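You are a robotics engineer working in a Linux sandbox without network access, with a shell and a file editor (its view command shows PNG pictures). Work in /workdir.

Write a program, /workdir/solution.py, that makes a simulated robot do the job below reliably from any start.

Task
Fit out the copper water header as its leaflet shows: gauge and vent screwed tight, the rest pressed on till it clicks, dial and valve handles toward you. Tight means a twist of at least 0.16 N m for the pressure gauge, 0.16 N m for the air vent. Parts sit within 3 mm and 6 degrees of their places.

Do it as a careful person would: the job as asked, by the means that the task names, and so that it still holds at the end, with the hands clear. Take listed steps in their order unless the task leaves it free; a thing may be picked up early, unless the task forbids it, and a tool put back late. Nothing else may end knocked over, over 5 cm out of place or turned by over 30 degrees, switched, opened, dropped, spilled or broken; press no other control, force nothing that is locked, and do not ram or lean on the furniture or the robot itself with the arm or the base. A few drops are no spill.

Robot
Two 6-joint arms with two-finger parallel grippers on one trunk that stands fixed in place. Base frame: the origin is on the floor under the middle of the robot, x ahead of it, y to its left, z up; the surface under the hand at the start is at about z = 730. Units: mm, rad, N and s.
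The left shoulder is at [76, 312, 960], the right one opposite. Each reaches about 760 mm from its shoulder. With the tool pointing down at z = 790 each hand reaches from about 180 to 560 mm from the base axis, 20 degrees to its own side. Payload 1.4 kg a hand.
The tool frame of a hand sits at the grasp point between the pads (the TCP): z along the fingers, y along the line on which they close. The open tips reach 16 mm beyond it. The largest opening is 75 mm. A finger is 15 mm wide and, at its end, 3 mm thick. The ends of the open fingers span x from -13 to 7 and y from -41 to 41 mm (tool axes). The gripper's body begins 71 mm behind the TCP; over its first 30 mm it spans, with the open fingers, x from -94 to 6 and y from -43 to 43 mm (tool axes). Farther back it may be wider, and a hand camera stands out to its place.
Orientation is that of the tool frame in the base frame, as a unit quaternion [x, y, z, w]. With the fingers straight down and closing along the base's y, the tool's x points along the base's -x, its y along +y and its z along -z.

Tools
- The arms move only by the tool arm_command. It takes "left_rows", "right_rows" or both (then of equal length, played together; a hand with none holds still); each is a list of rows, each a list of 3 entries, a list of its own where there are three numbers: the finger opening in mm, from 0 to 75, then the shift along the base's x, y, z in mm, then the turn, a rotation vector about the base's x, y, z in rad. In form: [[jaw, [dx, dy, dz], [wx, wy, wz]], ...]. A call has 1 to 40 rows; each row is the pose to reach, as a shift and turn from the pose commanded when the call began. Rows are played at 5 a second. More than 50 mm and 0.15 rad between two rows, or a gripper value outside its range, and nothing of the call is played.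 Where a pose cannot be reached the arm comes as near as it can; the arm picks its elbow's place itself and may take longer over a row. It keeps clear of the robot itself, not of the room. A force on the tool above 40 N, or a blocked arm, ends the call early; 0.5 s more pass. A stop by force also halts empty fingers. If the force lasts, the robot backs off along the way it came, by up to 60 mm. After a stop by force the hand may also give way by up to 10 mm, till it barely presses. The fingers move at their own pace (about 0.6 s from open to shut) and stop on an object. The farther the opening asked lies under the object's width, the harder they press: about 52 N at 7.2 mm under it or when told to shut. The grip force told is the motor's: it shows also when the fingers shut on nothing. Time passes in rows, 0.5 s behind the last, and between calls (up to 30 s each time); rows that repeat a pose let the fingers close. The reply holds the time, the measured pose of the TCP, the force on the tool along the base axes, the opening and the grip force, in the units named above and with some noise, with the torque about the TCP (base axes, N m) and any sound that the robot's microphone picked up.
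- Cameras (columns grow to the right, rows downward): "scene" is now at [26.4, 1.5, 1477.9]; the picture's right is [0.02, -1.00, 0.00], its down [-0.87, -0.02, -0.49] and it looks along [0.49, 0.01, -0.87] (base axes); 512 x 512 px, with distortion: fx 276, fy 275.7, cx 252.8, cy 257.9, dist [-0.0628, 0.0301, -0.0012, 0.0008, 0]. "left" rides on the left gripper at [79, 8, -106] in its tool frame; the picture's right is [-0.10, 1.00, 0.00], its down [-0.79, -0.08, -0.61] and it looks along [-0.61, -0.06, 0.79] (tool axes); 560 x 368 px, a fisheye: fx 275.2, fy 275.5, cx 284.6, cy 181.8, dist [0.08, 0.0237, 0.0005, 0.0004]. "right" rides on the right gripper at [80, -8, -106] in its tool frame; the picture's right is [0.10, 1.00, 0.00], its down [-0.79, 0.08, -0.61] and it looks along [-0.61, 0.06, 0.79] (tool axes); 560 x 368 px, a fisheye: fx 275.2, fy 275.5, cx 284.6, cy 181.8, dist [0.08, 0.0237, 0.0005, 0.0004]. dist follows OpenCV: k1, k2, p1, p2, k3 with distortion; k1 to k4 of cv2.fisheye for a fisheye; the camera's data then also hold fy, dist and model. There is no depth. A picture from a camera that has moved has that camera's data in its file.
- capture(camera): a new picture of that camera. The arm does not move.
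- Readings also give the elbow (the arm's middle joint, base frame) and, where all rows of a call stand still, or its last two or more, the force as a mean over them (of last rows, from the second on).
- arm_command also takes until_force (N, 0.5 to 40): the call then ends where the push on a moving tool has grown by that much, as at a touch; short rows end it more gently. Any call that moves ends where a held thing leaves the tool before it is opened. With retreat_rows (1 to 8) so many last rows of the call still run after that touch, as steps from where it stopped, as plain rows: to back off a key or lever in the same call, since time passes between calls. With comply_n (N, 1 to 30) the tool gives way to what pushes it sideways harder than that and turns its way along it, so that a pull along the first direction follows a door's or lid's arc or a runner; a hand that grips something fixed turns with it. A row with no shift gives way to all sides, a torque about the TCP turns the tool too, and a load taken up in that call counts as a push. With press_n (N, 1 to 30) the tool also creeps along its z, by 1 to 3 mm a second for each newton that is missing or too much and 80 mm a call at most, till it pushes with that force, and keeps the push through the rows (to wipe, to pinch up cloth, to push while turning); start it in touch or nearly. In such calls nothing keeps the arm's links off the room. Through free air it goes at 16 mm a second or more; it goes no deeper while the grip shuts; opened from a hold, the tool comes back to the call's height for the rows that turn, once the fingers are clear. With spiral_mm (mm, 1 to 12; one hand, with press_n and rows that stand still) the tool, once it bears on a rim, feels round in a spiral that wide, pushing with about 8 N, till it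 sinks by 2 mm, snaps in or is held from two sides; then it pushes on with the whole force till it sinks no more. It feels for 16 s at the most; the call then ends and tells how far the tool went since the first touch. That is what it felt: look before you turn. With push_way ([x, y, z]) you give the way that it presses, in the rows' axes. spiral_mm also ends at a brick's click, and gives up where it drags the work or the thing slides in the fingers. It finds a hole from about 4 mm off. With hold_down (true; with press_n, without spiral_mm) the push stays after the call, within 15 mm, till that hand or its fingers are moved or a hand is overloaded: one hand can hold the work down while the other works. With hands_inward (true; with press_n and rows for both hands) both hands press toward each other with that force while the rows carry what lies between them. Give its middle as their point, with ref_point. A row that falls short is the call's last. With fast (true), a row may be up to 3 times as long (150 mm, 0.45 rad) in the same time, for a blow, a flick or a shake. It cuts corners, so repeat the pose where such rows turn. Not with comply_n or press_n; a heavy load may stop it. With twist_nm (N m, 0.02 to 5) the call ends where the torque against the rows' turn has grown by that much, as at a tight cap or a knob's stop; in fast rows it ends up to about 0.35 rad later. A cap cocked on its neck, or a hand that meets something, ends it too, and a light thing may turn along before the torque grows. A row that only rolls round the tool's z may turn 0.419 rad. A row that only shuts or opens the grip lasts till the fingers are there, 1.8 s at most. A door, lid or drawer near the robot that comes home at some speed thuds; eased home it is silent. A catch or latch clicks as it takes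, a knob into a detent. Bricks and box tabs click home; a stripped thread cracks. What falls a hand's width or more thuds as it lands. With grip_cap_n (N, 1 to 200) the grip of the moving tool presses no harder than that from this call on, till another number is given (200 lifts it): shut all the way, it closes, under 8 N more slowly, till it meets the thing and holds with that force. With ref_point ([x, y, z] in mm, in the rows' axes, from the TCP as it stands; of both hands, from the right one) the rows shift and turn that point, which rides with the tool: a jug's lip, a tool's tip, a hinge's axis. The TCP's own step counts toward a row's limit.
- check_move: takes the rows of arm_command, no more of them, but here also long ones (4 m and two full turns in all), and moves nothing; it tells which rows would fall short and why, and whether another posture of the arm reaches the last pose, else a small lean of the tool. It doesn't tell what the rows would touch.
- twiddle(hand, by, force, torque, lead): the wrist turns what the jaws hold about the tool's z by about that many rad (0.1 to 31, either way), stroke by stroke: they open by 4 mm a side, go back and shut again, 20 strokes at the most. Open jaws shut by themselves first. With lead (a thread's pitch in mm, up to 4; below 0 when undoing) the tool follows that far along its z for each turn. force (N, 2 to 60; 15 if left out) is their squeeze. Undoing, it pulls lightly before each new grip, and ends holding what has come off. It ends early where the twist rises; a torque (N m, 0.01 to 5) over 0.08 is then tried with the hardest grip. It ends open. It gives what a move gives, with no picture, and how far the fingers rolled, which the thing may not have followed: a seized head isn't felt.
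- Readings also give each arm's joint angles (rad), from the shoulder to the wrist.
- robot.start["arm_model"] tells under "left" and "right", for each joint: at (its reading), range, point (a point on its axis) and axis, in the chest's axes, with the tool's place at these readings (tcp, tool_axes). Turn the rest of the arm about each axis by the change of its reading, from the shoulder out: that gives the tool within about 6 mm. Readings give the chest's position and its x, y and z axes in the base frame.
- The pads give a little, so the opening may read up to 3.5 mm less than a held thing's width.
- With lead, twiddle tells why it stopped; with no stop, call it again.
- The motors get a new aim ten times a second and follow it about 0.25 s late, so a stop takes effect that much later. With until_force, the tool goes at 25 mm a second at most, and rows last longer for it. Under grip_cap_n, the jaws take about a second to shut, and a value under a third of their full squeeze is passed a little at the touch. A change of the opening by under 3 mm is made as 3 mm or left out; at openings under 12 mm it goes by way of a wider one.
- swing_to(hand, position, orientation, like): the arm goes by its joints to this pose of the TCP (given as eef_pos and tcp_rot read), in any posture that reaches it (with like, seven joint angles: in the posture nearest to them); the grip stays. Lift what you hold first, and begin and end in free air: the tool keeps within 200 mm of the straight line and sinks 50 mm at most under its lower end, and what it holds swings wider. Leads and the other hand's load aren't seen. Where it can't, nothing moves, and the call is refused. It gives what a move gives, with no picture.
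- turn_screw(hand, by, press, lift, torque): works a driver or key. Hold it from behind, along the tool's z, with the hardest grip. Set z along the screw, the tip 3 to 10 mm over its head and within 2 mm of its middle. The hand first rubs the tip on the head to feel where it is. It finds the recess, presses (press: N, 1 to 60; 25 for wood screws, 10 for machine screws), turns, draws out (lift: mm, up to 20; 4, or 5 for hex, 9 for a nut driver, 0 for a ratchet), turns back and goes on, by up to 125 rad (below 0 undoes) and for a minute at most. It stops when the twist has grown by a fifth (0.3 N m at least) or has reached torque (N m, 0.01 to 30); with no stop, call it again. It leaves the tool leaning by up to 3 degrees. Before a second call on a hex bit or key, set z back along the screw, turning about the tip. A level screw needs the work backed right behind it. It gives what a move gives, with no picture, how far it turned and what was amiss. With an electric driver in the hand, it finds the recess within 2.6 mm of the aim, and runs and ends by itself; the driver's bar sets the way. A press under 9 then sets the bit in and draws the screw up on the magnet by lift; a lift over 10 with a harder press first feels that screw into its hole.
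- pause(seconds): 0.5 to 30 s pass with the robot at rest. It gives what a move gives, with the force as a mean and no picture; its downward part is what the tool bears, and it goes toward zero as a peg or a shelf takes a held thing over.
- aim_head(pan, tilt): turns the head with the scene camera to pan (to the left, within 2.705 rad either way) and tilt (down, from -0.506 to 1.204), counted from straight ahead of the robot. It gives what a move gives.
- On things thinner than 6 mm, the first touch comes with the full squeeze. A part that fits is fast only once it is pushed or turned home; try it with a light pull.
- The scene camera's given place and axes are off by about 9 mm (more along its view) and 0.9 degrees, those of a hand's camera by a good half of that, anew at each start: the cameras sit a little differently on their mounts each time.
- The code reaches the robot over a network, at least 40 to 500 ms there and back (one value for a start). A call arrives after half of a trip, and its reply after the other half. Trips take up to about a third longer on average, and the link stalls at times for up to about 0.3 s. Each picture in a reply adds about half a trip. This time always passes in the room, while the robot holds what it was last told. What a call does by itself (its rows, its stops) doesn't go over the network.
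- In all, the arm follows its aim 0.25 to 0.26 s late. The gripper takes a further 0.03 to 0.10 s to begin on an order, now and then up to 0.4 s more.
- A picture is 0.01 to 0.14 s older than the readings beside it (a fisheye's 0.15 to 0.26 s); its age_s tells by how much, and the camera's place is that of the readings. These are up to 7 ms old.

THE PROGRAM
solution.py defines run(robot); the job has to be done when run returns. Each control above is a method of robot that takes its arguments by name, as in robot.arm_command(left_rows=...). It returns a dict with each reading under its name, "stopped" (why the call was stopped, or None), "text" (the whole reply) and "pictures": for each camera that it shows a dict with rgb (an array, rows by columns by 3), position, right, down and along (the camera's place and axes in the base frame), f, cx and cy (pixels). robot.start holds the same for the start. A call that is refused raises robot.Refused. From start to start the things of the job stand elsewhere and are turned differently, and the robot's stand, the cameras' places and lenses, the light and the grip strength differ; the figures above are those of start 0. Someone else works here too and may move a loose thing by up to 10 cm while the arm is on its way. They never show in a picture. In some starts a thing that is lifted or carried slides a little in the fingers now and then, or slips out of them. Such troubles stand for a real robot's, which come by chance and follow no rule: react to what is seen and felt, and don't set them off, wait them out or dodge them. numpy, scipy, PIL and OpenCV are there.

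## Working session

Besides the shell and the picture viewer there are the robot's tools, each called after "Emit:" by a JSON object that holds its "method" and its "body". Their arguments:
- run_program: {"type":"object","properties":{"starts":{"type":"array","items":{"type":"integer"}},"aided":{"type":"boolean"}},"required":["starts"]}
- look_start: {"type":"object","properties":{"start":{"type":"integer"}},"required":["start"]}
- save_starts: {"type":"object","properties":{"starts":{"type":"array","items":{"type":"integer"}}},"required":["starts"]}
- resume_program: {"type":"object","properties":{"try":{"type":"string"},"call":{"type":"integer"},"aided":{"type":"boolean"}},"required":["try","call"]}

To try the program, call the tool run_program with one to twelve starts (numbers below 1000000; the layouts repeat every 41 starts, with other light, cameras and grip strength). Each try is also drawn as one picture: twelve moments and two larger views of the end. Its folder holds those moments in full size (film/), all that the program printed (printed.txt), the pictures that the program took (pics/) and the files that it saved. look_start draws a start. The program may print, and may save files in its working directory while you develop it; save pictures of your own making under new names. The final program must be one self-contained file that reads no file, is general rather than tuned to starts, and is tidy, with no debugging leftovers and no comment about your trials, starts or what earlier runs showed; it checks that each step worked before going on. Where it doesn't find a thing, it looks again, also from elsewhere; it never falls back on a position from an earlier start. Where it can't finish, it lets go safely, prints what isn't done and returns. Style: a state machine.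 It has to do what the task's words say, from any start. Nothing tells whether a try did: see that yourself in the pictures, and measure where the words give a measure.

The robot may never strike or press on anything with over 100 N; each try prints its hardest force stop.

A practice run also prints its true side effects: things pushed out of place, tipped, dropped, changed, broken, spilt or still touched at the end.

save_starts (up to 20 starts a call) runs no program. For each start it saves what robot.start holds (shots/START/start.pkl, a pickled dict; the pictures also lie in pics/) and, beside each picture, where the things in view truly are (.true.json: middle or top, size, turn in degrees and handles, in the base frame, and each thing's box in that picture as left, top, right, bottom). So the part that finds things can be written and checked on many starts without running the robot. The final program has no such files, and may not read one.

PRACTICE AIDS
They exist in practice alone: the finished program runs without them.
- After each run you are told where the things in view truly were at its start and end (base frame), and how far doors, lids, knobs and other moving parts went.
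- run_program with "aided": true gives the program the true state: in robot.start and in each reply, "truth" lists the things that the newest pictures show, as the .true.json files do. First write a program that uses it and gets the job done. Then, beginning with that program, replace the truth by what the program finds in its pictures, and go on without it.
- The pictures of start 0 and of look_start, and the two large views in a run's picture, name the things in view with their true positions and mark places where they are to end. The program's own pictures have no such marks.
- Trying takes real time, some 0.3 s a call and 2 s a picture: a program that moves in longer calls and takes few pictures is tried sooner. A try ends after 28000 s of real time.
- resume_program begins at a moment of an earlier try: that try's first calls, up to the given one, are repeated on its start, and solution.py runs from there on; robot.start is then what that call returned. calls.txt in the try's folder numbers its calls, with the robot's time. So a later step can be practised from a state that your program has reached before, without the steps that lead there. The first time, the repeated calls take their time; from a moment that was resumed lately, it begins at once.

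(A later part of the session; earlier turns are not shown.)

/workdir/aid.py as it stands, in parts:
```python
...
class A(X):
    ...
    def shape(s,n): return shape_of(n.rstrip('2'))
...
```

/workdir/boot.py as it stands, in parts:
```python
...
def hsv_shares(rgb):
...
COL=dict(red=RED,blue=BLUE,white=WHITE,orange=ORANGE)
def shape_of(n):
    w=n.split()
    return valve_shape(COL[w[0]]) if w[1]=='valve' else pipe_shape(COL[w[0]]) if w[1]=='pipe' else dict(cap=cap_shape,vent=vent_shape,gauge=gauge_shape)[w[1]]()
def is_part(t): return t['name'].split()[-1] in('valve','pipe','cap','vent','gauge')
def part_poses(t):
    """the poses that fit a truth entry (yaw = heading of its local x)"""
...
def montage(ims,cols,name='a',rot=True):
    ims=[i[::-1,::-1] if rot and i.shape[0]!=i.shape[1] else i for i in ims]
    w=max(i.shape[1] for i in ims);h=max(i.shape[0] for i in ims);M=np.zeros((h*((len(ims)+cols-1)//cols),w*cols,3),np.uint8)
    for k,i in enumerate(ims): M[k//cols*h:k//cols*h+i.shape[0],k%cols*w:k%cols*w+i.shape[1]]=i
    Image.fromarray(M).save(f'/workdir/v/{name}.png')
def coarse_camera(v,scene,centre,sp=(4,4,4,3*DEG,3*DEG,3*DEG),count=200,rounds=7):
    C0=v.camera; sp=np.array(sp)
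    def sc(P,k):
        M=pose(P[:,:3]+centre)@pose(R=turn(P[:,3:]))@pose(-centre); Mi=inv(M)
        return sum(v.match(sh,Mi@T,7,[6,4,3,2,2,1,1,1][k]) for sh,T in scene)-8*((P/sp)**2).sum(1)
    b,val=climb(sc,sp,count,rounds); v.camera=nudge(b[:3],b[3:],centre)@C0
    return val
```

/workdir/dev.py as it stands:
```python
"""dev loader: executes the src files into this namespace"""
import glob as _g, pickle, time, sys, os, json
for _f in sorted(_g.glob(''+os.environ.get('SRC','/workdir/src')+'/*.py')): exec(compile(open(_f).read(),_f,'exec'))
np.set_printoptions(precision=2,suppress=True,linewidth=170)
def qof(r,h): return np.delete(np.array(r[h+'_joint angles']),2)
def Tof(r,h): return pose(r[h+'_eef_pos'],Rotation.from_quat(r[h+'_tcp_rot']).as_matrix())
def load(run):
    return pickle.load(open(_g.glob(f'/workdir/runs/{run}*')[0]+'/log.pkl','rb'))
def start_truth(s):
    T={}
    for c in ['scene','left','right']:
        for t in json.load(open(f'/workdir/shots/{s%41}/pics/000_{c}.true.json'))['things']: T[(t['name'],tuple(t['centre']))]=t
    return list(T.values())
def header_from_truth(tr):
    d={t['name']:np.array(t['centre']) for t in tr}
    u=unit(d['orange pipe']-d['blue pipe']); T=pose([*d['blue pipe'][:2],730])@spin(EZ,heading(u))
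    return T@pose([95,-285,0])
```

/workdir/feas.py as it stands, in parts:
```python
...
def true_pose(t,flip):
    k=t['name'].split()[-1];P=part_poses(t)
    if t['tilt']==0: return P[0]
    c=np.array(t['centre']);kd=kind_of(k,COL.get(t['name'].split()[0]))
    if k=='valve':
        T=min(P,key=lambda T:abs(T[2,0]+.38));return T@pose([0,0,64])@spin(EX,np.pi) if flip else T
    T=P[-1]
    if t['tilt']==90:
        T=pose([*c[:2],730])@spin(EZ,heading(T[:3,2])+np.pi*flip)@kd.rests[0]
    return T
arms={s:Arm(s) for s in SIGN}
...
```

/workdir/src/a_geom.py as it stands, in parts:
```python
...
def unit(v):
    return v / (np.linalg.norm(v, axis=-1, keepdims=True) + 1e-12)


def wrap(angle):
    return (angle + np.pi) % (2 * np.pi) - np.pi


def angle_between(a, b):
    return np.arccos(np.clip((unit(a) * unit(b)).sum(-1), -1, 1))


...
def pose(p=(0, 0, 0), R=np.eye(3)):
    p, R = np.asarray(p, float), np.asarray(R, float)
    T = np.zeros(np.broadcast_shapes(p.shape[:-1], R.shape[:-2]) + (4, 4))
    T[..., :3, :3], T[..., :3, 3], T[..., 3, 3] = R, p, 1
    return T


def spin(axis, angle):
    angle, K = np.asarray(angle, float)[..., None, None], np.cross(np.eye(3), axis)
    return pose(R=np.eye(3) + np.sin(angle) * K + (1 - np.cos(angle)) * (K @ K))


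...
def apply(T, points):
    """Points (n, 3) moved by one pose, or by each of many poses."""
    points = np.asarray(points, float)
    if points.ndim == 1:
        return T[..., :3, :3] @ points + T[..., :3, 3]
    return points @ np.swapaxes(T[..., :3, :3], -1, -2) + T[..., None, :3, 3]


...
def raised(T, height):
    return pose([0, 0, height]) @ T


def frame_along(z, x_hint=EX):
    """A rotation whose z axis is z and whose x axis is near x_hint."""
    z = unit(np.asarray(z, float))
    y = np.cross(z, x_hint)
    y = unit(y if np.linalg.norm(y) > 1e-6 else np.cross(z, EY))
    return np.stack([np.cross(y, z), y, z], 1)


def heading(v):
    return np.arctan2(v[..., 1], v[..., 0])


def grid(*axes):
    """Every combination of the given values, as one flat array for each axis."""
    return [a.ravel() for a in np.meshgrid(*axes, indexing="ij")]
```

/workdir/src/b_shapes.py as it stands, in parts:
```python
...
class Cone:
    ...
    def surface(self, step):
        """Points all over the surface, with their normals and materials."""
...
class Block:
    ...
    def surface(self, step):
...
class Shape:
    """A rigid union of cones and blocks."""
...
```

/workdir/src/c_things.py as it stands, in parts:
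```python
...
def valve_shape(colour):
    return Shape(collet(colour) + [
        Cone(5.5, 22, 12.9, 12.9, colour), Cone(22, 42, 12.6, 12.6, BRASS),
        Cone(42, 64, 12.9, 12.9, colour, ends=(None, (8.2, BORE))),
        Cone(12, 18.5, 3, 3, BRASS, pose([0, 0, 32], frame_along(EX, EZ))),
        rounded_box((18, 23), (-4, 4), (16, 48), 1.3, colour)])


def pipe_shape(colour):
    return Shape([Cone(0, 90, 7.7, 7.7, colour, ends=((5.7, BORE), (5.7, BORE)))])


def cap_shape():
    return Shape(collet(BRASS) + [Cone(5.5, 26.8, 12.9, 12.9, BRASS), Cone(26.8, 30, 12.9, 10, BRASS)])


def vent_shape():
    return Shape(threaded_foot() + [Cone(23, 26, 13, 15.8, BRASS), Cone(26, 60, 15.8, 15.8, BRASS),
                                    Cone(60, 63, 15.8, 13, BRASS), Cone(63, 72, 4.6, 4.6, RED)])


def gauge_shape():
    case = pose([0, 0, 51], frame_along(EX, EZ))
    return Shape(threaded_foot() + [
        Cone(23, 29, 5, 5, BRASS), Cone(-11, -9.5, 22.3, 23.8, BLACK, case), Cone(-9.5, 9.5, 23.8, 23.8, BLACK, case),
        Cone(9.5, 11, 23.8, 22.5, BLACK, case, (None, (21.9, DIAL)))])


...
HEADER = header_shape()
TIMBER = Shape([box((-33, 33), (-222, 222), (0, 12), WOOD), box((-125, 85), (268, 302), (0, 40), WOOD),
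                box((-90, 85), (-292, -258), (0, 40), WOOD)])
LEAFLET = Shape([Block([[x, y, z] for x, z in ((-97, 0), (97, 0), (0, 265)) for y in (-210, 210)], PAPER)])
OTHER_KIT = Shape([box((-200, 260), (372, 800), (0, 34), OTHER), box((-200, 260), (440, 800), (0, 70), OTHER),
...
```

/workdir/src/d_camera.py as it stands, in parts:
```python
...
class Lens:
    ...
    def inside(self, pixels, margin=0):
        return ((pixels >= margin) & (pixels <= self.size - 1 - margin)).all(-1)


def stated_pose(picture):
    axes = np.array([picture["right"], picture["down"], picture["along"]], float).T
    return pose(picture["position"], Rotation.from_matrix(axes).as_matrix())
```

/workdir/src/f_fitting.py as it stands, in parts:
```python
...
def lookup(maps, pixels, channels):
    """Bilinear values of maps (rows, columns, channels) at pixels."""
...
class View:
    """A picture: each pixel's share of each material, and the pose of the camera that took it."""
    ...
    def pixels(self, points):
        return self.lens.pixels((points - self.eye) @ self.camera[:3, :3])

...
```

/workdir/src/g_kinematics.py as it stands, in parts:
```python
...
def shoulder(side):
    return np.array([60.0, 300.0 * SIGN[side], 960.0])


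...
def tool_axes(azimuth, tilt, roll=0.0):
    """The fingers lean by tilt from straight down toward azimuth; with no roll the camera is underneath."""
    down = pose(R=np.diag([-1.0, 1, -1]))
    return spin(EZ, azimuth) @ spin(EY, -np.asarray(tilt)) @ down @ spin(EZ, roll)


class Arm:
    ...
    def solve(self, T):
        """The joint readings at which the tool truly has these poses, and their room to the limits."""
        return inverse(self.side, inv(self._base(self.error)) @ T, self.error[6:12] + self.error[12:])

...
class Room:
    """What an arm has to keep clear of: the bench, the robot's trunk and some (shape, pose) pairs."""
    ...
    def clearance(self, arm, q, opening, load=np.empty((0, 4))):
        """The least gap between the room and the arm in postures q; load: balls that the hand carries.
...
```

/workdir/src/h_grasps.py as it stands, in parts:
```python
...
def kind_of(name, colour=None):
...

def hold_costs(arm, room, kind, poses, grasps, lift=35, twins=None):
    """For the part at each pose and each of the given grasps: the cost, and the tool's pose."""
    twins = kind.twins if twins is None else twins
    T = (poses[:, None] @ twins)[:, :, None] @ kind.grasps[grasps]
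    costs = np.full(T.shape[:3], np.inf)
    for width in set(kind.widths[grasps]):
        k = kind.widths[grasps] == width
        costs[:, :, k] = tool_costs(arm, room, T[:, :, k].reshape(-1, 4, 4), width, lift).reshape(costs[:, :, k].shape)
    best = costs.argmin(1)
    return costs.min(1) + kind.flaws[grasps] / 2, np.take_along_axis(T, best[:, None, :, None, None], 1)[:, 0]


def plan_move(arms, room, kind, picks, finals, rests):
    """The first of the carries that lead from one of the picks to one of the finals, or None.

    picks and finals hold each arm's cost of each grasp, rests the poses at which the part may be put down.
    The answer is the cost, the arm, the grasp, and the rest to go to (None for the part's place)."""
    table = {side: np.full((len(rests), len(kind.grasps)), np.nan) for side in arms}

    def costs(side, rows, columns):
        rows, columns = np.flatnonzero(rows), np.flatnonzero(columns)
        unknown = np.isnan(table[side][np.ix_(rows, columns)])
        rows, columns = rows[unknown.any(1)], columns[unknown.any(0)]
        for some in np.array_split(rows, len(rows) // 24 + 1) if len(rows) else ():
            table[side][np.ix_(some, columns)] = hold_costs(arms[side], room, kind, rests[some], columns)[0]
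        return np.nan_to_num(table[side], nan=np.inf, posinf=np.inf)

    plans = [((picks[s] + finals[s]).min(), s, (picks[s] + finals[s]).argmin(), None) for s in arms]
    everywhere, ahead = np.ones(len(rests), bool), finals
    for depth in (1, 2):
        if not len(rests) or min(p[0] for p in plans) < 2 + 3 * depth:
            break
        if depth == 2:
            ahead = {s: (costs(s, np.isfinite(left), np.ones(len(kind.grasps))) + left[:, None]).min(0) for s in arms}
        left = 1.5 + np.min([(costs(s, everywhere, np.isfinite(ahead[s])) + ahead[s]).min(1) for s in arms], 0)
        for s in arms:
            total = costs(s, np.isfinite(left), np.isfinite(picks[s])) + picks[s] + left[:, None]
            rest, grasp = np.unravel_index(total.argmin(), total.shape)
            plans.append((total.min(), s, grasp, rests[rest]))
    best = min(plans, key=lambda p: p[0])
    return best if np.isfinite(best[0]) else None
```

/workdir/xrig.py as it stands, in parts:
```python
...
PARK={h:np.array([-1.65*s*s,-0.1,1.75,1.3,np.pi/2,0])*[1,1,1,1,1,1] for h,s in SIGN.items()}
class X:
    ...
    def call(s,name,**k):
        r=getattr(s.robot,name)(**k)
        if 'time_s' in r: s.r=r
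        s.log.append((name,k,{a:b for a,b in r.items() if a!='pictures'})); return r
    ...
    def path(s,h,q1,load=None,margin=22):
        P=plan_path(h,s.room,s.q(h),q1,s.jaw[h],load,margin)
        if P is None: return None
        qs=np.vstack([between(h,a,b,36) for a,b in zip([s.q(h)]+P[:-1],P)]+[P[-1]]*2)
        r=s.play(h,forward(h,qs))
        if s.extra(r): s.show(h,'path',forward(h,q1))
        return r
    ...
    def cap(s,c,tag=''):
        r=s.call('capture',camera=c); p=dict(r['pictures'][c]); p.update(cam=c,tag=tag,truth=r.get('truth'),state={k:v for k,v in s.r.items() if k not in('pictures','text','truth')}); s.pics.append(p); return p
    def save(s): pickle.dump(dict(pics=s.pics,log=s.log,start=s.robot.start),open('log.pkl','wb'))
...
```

View /workdir/v/a.png

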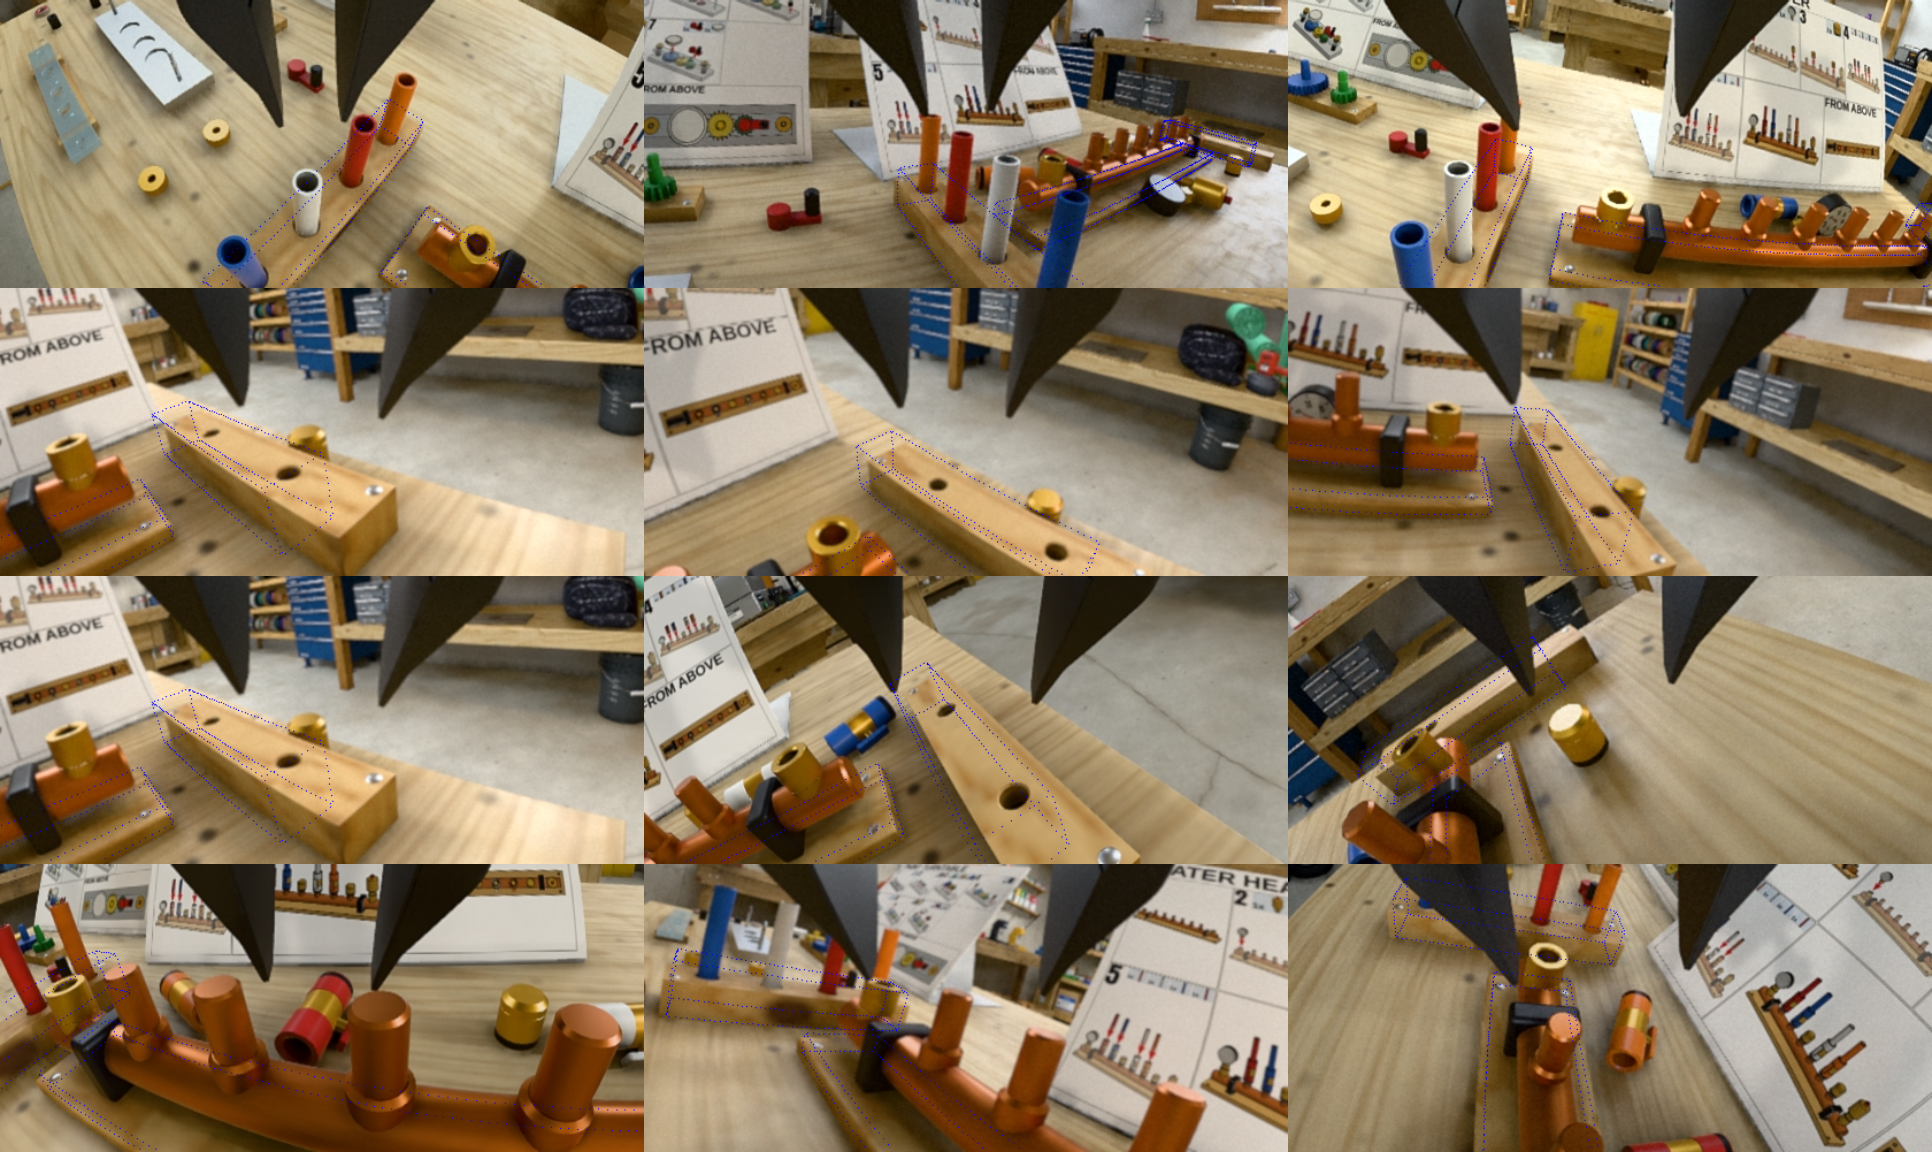

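```bash
cd /workdir && cat > t1.py <<'E'
from boot import *
ims=[]
Ls={st:load(f'007_start{st}') for st in(0,1)}
for yc in(285,-285):
 for z in(28,32,36):
  X_,Y_=np.meshgrid(np.arange(-160,130,.5),np.arange(yc+50,yc-50,-.5));S=[]
  for st in(0,1):
    cams,names,Ts=pickle.load(open(f'boot{st}.pkl','rb'));pics=[p for p in Ls[st]['pics'] if p['cam']!='scene'];H=Ts[0];P=apply(H,np.stack([X_,Y_,0*X_+z],-1))
    for p,C in zip(pics,cams):
        v=View(p,None,C);d=apply(H,[-20,yc,z])-v.eye
        if np.linalg.norm(d)>420 or unit(d)[2]>-.45: continue
        px=v.pixels(P).astype(np.float32);im=cv2.remap(p['rgb'],px[...,0].copy(),px[...,1].copy(),cv2.INTER_LINEAR).astype(np.float32);im[~v.lens.inside(px)|((px[...,1]>150)&(abs(px[...,0]-280)<170))]=np.nan;S.append(im)
  im=np.nan_to_num(np.nanmedian(S,0)).astype(np.uint8)
  for x in range(-150,130,10): im[:(12 if x%50 else 30),(x+160)*2]=(0,0,255)
  for y in range(0,100,10): im[y*2,:(12 if y%50 else 30)]=(0,0,255)
  ims.append(im)
montage(ims,3,rot=False)
E
python t1.py 2>/dev/null
```

```text
(no output)
```

View /workdir/v/a.png

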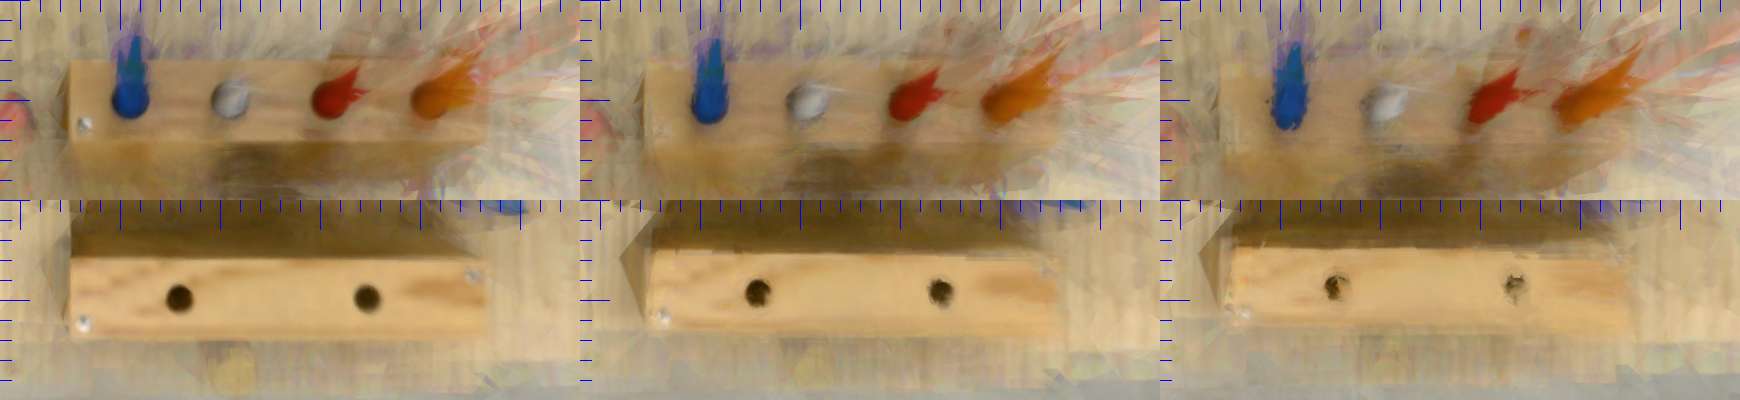

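```bash
cd /workdir && rm -f t2.py && python - <<'E'
s=open('src/c_things.py').read()
a=s.index('TIMBER = ');b=s.index('LEAFLET = ')
s=s[:a]+'''TIMBER = Shape([box((-30, 30), (-225, 225), (0, 14), WOOD), box((-125, 84), (265, 305), (0, 28), WOOD),
                box((-125, 84), (-305, -265), (0, 28), WOOD)])
'''+s[b:]
open('src/c_things.py','w').write(s)
E
cat > leaf.py <<'E'
from xrig import *
def run(robot):
    x=X(robot); H=header_from_truth(robot.start['truth']) if sum('pipe' in t['name'] for t in robot.start['truth'])==4 else pose([450,-60,730])
    x.room=Room([(Shape([box((-500,500),(-600,600),(0,130),PAPER),box((130,500),(-600,600),(0,265),PAPER)]),H)])
    for h in SIGN: x.path(h,PARK[h])
    x.call('aim_head',pan=float(heading(H[:3,3])),tilt=0.95); x.cap('scene','survey')
    x.save()
E
cat > t1.py <<'E'
from boot import *
for s in range(41):
    tr=start_truth(s);H=header_from_truth(tr)
    print(s,[(apply(inv(H),t['centre'])[:2].round().tolist(),t['yaw']) for t in tr if t['name']=='leaflet'],end='; ')
E
python t1.py
```

```text
0 []; 1 []; 2 [([292.0, 88.0], -80.0)]; 3 []; 4 []; 5 []; 6 []; 7 []; 8 []; 9 []; 10 []; 11 [([314.0, -53.0], -77.0)]; 12 []; 13 [([265.0, 102.0], -79.0)]; 14 []; 15 []; 16 [([313.0, -5.0], -94.0)]; 17 []; 18 []; 19 []; 20 [([280.0, -51.0], -91.0)]; 21 [([290.0, 37.0], -134.0)]; 22 []; 23 []; 24 []; 25 []; 26 []; 27 []; 28 []; 29 []; 30 []; 31 []; 32 []; 33 []; 34 []; 35 []; 36 [([220.0, -62.0], -90.0)]; 37 [([283.0, -88.0], -88.0)]; 38 []; 39 []; 40 []; 
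```

```bash
cd /workdir && cat > leaf.py <<'E'
from boot import *
out={};ims=[]
for s in range(41):
    tr=start_truth(s);H=header_from_truth(tr);p=pickle.load(open(f'shots/{s}/start.pkl','rb'))['pictures']['scene']
    S=hsv_shares(p['rgb']);v=View(p,S,stated_pose(p))
    coarse_camera(v,[(HEADER,H)]+[(shape_of(t['name']),part_poses(t)[0]) for t in tr if 'pipe' in t['name']],v.eye,(5,5,5,.6*DEG,.6*DEG,.6*DEG),100,6)
    X_,Y_=np.meshgrid(np.arange(70,330,2.),np.arange(-200,200,4.));P=apply(H,np.stack([X_,Y_,0*X_],-1));px=v.pixels(P)
    w=lookup(S,px,WOOD)-lookup(S,px,PAPER)*1.0
    best=[]
    for x0 in range(100,280,2):
        for a in range(-16,17):
            d=X_-x0+Y_*np.tan(a*DEG);best.append(((w*((d<0)&(d>-14))).sum()-(w*((d>0)&(d<14))).sum(),x0,a))
    _,x0,a=max(best);out[s]=(x0,a);L=[t for t in tr if t['name']=='leaflet']
    if L: c=apply(inv(H),L[0]['centre']);aa=L[0]['yaw']+90-heading(H[:3,0])/DEG;print(s,x0,a,'truth',(c[0]-97/np.cos(aa*DEG)+c[1]*np.tan(aa*DEG)).round(),aa.round())
print(out);pickle.dump(out,open('leaf.pkl','wb'))
E
python leaf.py
```

```text
2 218 9 truth 209.0 10.0
11 208 13 truth 202.0 13.0
13 192 10 truth 186.0 11.0
16 220 -4 truth 216.0 -4.0
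20 198 -3 truth 184.0 -1.0
21 194 1 truth 194.0 1.0
36 130 -2 truth 123.0 0.0
37 188 2 truth 183.0 2.0
{0: (182, 10), 1: (154, 5), 2: (218, 9), 3: (180, 1), 4: (184, -1), 5: (202, -3), 6: (210, -7), 7: (220, 6), 8: (140, 1), 9: (216, 6), 10: (182, 2), 11: (208, 13), 12: (222, -6), 13: (192, 10), 14: (220, 8), 15: (182, -8), 16: (220, -4), 17: (228, -7), 18: (202, 3), 19: (242, -9), 20: (198, -3), 21: (194, 1), 22: (218, -5), 23: (226, -2), 24: (222, -9), 25: (210, -1), 26: (190, 14), 27: (174, 3), 28: (218, 5), 29: (204, -3), 30: (202, 2), 31: (268, -1), 32: (198, 5), 33: (188, -4), 34: (192, -5), 35: (192, 1), 36: (130, -2), 37: (188, 2), 38: (148, 8), 39: (208, 11), 40: (212, 7)}
```

```bash
cd /workdir && cat > diag.py <<'E'
from feas import *
LF=pickle.load(open('leaf.pkl','rb'))
def leaf(st,H): x0,a=LF[st];return H@pose([x0-6,0,0])@spin(EZ,a*DEG)@pose([97,0,0])
rng=np.random.default_rng(0)
if __name__=='__main__':
 for st in range(41):
  tr=start_truth(st);H=header_from_truth(tr);fixed=[(HEADER,H),(TIMBER,H),(OTHER_KIT,H),(LEAFLET,leaf(st,H))]
  parts=[[t['name'],kind_of(t['name'].split()[-1],COL.get(t['name'].split()[0])),true_pose(t,0)] for t in tr if is_part(t)]
  for p in parts:
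    k=p[1];allg=np.arange(len(k.grasps));oth=[(a[1].shape,a[2]) for a in parts if a is not p]
    def n(things): r=Room(things);return sum(np.isfinite(hold_costs(arms[s],r,k,p[2][None],allg,30)[0]).sum() for s in arms)
    if n(fixed+oth): continue
    c=apply(p[2],k.middle);s=min(SIGN,key=lambda s:np.linalg.norm(c-shoulder(s)));d=(c-shoulder(s))[:2]
    print(st,p[0],apply(inv(H),c).round(),'r %.0f'%np.linalg.norm(d),'axis-vs-reach %.0f'%(wrap(heading(p[2][:3,2])-heading(d))/DEG),'tilt %.0f'%(np.arccos(p[2][2,2])/DEG),'leaf',LF[st][0],'| free',n([]),'hdr',n(fixed[:2]),'leaf',n(fixed),flush=True)
E
python diag.py
```

```text
0 white valve [  82. -109.   13.] r 559 axis-vs-reach 80 tilt 90 leaf 182 | free 0 hdr 0 leaf 0
0 orange valve [ 81. 175.  13.] r 551 axis-vs-reach -99 tilt 90 leaf 182 | free 0 hdr 0 leaf 0
1 blue valve [98. -2. 13.] r 624 axis-vs-reach -103 tilt 90 leaf 154 | free 0 hdr 0 leaf 0
1 pressure gauge [ 70. -62.  19.] r 582 axis-vs-reach -95 tilt 69 leaf 154 | free 0 hdr 0 leaf 0
2 pressure gauge [ -48. -164.   19.] r 253 axis-vs-reach 77 tilt 94 leaf 218 | free 0 hdr 0 leaf 0
3 red valve [  76. -242.   13.] r 476 axis-vs-reach -138 tilt 90 leaf 180 | free 14 hdr 5 leaf 5
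3 pressure gauge [ 136. -217.   11.] r 536 axis-vs-reach -24 tilt 90 leaf 180 | free 8 hdr 2 leaf 0
3 air vent [ -39. -244.   16.] r 361 axis-vs-reach 8 tilt 90 leaf 180 | free 21 hdr 0 leaf 0
4 stop cap [119.  70.  15.] r 651 axis-vs-reach 18 tilt 0 leaf 184 | free 4 hdr 0 leaf 0
4 pressure gauge [-107. -234.   11.] r 405 axis-vs-reach 153 tilt 90 leaf 184 | free 22 hdr 0 leaf 0
5 orange valve [-59. 235.  13.] r 343 axis-vs-reach 174 tilt 90 leaf 202 | free 8 hdr 0 leaf 0
5 pressure gauge [ -60. -232.   11.] r 354 axis-vs-reach -33 tilt 90 leaf 202 | free 25 hdr 0 leaf 0
6 blue valve [170. 298.  13.] r 625 axis-vs-reach 98 tilt 90 leaf 210 | free 0 hdr 0 leaf 0
6 pressure gauge [ 54. -61.  17.] r 532 axis-vs-reach 54 tilt 85 leaf 210 | free 0 hdr 0 leaf 0
8 air vent [  72. -242.   16.] r 476 axis-vs-reach 175 tilt 90 leaf 140 | free 15 hdr 0 leaf 0
12 blue valve [119. -64.  13.] r 562 axis-vs-reach -93 tilt 90 leaf 222 | free 1 hdr 1 leaf 1
13 orange valve [50. 65. 13.] r 497 axis-vs-reach 59 tilt 90 leaf 192 | free 47 hdr 0 leaf 0
15 blue valve [55. 72. 13.] r 586 axis-vs-reach 101 tilt 90 leaf 182 | free 6 hdr 0 leaf 0
15 white valve [  89. -242.   13.] r 539 axis-vs-reach 91 tilt 90 leaf 182 | free 0 hdr 0 leaf 0
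15 pressure gauge [-50.  -2.  18.] r 460 axis-vs-reach -144 tilt 82 leaf 182 | free 0 hdr 0 leaf 0
17 pressure gauge [ 116. -229.   11.] r 566 axis-vs-reach -19 tilt 90 leaf 228 | free 6 hdr 0 leaf 0
18 blue valve [ 84. 245.  13.] r 562 axis-vs-reach -14 tilt 90 leaf 202 | free 2 hdr 1 leaf 1
18 air vent [ 115. -311.   16.] r 580 axis-vs-reach 104 tilt 90 leaf 202 | free 0 hdr 0 leaf 0
20 pressure gauge [  52. -218.   16.] r 456 axis-vs-reach 40 tilt 76 leaf 198 | free 0 hdr 0 leaf 0
22 pressure gauge [-138.  -46.   11.] r 390 axis-vs-reach -80 tilt 90 leaf 218 | free 54 hdr 47 leaf 47
24 orange valve [-59. -25.  13.] r 420 axis-vs-reach -156 tilt 90 leaf 222 | free 6 hdr 0 leaf 0
25 pressure gauge [  41. -228.   21.] r 394 axis-vs-reach 180 tilt 108 leaf 210 | free 20 hdr 0 leaf 0
26 air vent [-73. -64.  16.] r 412 axis-vs-reach -113 tilt 90 leaf 190 | free 46 hdr 42 leaf 42
27 red valve [148. 230.  13.] r 566 axis-vs-reach 99 tilt 90 leaf 174 | free 0 hdr 0 leaf 0
27 stop cap [ 34. 360.  15.] r 434 axis-vs-reach 1 tilt 0 leaf 174 | free 26 hdr 26 leaf 10
27 pressure gauge [-113. -238.   11.] r 287 axis-vs-reach 180 tilt 90 leaf 174 | free 23 hdr 0 leaf 0
28 white valve [152. -50.  13.] r 664 axis-vs-reach -88 tilt 90 leaf 218 | free 0 hdr 0 leaf 0
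28 pressure gauge [ 118. -256.   11.] r 573 axis-vs-reach 122 tilt 90 leaf 218 | free 13 hdr 0 leaf 0
28 air vent [ 117. -153.   16.] r 594 axis-vs-reach -28 tilt 90 leaf 218 | free 5 hdr 0 leaf 0
29 orange valve [88. 72. 13.] r 594 axis-vs-reach 136 tilt 90 leaf 204 | free 8 hdr 0 leaf 0
29 pressure gauge [-49.  25.  18.] r 450 axis-vs-reach -137 tilt 84 leaf 204 | free 0 hdr 0 leaf 0
31 pressure gauge [ -28. -230.   22.] r 277 axis-vs-reach 156 tilt 103 leaf 268 | free 26 hdr 0 leaf 0
32 red valve [117. 158.  13.] r 578 axis-vs-reach 126 tilt 90 leaf 198 | free 8 hdr 4 leaf 4
32 blue valve [-114.  338.   13.] r 342 axis-vs-reach -103 tilt 90 leaf 198 | free 36 hdr 17 leaf 1
33 red valve [94. 54. 13.] r 613 axis-vs-reach 90 tilt 90 leaf 188 | free 3 hdr 0 leaf 0
33 stop cap [190. 166.  15.] r 672 axis-vs-reach 18 tilt 0 leaf 188 | free 4 hdr 2 leaf 0
33 pressure gauge [-123. -223.   11.] r 327 axis-vs-reach 165 tilt 90 leaf 188 | free 22 hdr 18 leaf 18
35 white valve [120.  70.  13.] r 557 axis-vs-reach -93 tilt 90 leaf 192 | free 1 hdr 1 leaf 1
36 air vent [101.  72.  16.] r 583 axis-vs-reach -33 tilt 90 leaf 130 | free 7 hdr 4 leaf 0
38 blue valve [ 15. 350.  13.] r 471 axis-vs-reach 44 tilt 90 leaf 148 | free 15 hdr 11 leaf 3
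38 white valve [83. 75. 13.] r 591 axis-vs-reach -87 tilt 90 leaf 148 | free 2 hdr 0 leaf 0
38 pressure gauge [ -52. -208.   16.] r 399 axis-vs-reach 124 tilt 77 leaf 148 | free 0 hdr 0 leaf 0
39 orange valve [-123.  364.   13.] r 293 axis-vs-reach -12 tilt 90 leaf 208 | free 19 hdr 19 leaf 0
40 orange valve [109. -21.  13.] r 616 axis-vs-reach -154 tilt 90 leaf 212 | free 4 hdr 0 leaf 0
40 pressure gauge [ -48. -190.   19.] r 412 axis-vs-reach 71 tilt 92 leaf 212 | free 0 hdr 0 leaf 0
```

```bash
cd /workdir && python - <<'E'
s=open('src/h_grasps.py').read()
a=s.index('TURNS = ');b=s.index('def hold_costs')
s=s[:a]+'''def circle(count):
    return np.arange(count) * 2 * np.pi / count


def lying(height, roll=0.0):
    """A part on its side, with its axis along x at this height."""
    return pose([0, 0, height]) @ spin(EY, np.pi / 2) @ spin(EZ, roll)


class Kind:
    """A kind of part: its shape, how it rests, and the tool's poses in its frame that hold it.

    A hold is (frame, azimuths, width, pad): the pad's point (x, z) goes to the frame's origin, and the
    fingers close across the frame's z.  Plain holds serve for all; makeshifts only fetch a part."""

    def __init__(self, name, shape, length, rests, holds, makeshifts, round_=False):
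        self.name, self.shape, self.length = name, shape, length
        self.twins = spin(EZ, circle(32 if round_ else 1))
        self.middle = np.array([0, 0, length / 2])
        self.rests = np.array([pose(-apply(T, self.middle) * [1, 1, 0]) @ T for T in rests])
        points, found = shape.surface(1.5)[0].astype(np.float32), []
        for plain, group in ((True, holds), (False, makeshifts)):
            for frame, azimuths, width, (x, z) in group:
                for G in frame @ tool_axes(*grid(azimuths, circle(48 if plain else 96))) @ pose([-x, 0, -z]):
                    contact = self._contact(apply(inv(G).astype(np.float32), points), width)
                    if contact > (10 if plain else 6):
                        found.append((G, width, plain, 4 / contact + (0 if plain else 1 + max(z - 9, 0) / 2)))
        self.grasps, self.widths, self.plain, self.flaws = map(np.array, zip(*found))
        self.leans = angle_between(self.grasps[:, :3, 2], -EZ)

    @staticmethod
    def _contact(points, width):
        """The length along which the pads bear on the part, or 0 if anything else is in their way."""
        x, y, z = points[:, 0], np.abs(points[:, 1]), points[:, 2]
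        inset = np.minimum(np.minimum(FINGER_TIP - z, FINGER_FRONT - x), x - np.interp(z, FINGER_Z, FINGER_BACK))
        bearing = points[(inset > 0) & (y > width / 2 - 1.5) & (z > -12)]
        if len(bearing) < 6 or z.min() < -54 or (y[inset > -2] > width / 2 + 0.5).any():
            return 0.0
        return np.hypot(np.ptp(bearing[:, 0]), np.ptp(bearing[:, 2]))

    def load(self, grasp):
        """Balls in the tool's frame that cover the part."""
        points = apply(inv(grasp), self.shape.surface(8)[0])
        return np.column_stack([points, np.full(len(points), 0.5)])


@lru_cache(None)
def kind_of(name):
    def at(height, axis=EZ):
        return pose([0, 0, height], frame_along(axis, EZ if axis is EX else EX))

    deep, tip, shallow, edge = (-2.0, -2.0), (1.7, 8.5), (1.7, 10.5), (1.7, 12.0)
    upright, one = np.eye(4), [0.0]
    if name == "valve":
        ends = pose([0, 0, 32]) @ spin(EX, np.pi / 2)
        return Kind(name, valve_shape(RED), 64, [upright, lying(13, 67.5 * DEG), lying(13, -67.5 * DEG)],
                    [(at(5), circle(16), 26, tip), (at(58.5), circle(16), 26, tip), (at(55), circle(16), 26, deep)],
                    [(at(z), circle(32), 26, pad) for z in (4, 60) for pad in (shallow, edge)]
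                    + [(ends, one, 64, pad) for pad in (tip, (1.7, 14.0), (1.7, 18.0))])
    if name == "cap":
        return Kind(name, cap_shape(), 30, [upright, lying(13)], [(at(z), one, 26, tip) for z in (15, 19)],
                    [(at(z), one, 26, pad) for z in (15, 24) for pad in (tip, edge)], True)
    if name == "pipe":
        return Kind(name, pipe_shape(RED), 90, [lying(7.7)],
                    [(at(z), one, 15.5, pad) for z in (60, 76) for pad in (shallow, deep)],
                    [(at(z), one, 15.5, edge) for z in (15, 45, 75)], True)
    if name == "vent":
        return Kind(name, vent_shape(), 72, [lying(16)], [(at(46), one, 31.8, pad) for pad in ((1.7, 6.0), deep)],
                    [(at(z), one, 31.8, pad) for z in (33, 54) for pad in (tip, shallow)]
                    + [(at(z), one, 20.5, pad) for z in (10, 14) for pad in (tip, shallow)], True)
    case, faces = pose([0, 0, 51], frame_along(EX, EZ)), [np.pi / 2, -np.pi / 2]
    return Kind(name, gauge_shape(), 75, [lying(11), lying(11, np.pi)],
                [(at(51), [0, np.pi], 47.8, pad) for pad in (shallow, (0.0, 5.0))] + [(at(57), faces, 22, (0.0, 2.0))],
                [(case, circle(32), 47.8, pad) for pad in (shallow, (1.7, 15.0), (1.7, 19.0))]
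                + [(at(51), faces, 22, (1.7, z)) for z in (10, 25)]
                + [(at(z), circle(16), 20.5, pad) for z in (11, 16) for pad in (tip, shallow)])


def jaw_for(width, snug=False):
    """The opening with which the fingers pass over a part."""
    return min(width + (7 if snug else 13), OPEN)


def tool_costs(arm, room, T, width, lift, snug):
    """What it costs to stand at the tool poses T and to rise from them by lift; inf where it can't be done."""
    costs = np.full(len(T), np.inf)
    lowest = apply(T, [[85, 0, -116], [-78, 0, -80]])[..., 2].min(-1)
    k = np.flatnonzero((T[:, 2, 2] < 0.2) & (np.abs(T[:, 2, 1]) < 0.6) & (lowest > BENCH_Z + 23))
    (q, ok), (high, ok_high) = arm.solve(T[k]), arm.solve(raised(T[k], lift))
    ok = np.minimum(ok, ok_high)
    good = (ok > 0.025) & (np.abs(q - high).max(-1) < 1)
    k, q, ok = k[good], q[good], ok[good]
    for some in np.array_split(np.arange(len(k)), len(k) // 1500 + 1) if len(k) else ():
        gap = room.clearance(arm, q[some], jaw_for(width, snug))
        costs[k[some]] = np.where(gap > 0.5, 4 / (np.abs(gap) + 0.5) + 0.05 / ok[some], np.inf)
    return costs + 4 * np.abs(T[:, 2, 1]) + 2 * snug


'''+s[b:]
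s=s.replace("def hold_costs(arm, room, kind, poses, grasps, lift=35, twins=None):","def hold_costs(arm, room, kind, poses, grasps, lift=30, twins=None, snug=False):")
s=s.replace("""        costs[:, :, k] = tool_costs(arm, room, T[:, :, k].reshape(-1, 4, 4), width, lift).reshape(costs[:, :, k].shape)""","""        found = tool_costs(arm, room, T[:, :, k].reshape(-1, 4, 4), width, lift, snug)
        costs[:, :, k] = found.reshape(costs[:, :, k].shape)""")
s=s.replace("kind.flaws[grasps] / 2,","kind.flaws[grasps],")
s=s.replace("costs(s, np.isfinite(left), np.ones(len(kind.grasps)))","costs(s, np.isfinite(left), kind.plain)")
open('src/h_grasps.py','w').write(s)
E
sed -i "s/kind_of(k,COL.get(t\['name'\].split()\[0\]))/kind_of(k)/; s/kind_of(t\['name'\].split()\[-1\],COL.get(t\['name'\].split()\[0\]))/kind_of(t['name'].split()[-1])/; s/TURNS/circle(16)/g" feas.py diag.py
sed -i "s/allg,30)\[0\])/allg,30,snug=True)[0])/" diag.py; python - <<'E'
from dev import *
for n in('valve','cap','pipe','vent','gauge'):
    t=time.time();k=kind_of(n);print(n,len(k.grasps),k.plain.sum(),time.time()-t)
E
time python diag.py
```

```text
valve 11033 1378 1.3079829216003418
cap 480 96 0.03348255157470703
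pipe 409 159 0.03470921516418457
vent 610 96 0.07389330863952637
gauge 9174 278 1.7238984107971191
4 stop cap [119.  70.  15.] r 651 axis-vs-reach 18 tilt 0 leaf 184 | free 22 hdr 0 leaf 0
18 blue valve [ 84. 245.  13.] r 562 axis-vs-reach -14 tilt 90 leaf 202 | free 172 hdr 37 leaf 31
32 blue valve [-114.  338.   13.] r 342 axis-vs-reach -103 tilt 90 leaf 198 | free 990 hdr 430 leaf 2
39 orange valve [-123.  364.   13.] r 293 axis-vs-reach -12 tilt 90 leaf 208 | free 641 hdr 623 leaf 0
real	0m41.473s
user	0m47.502s
sys	0m0.184s
```

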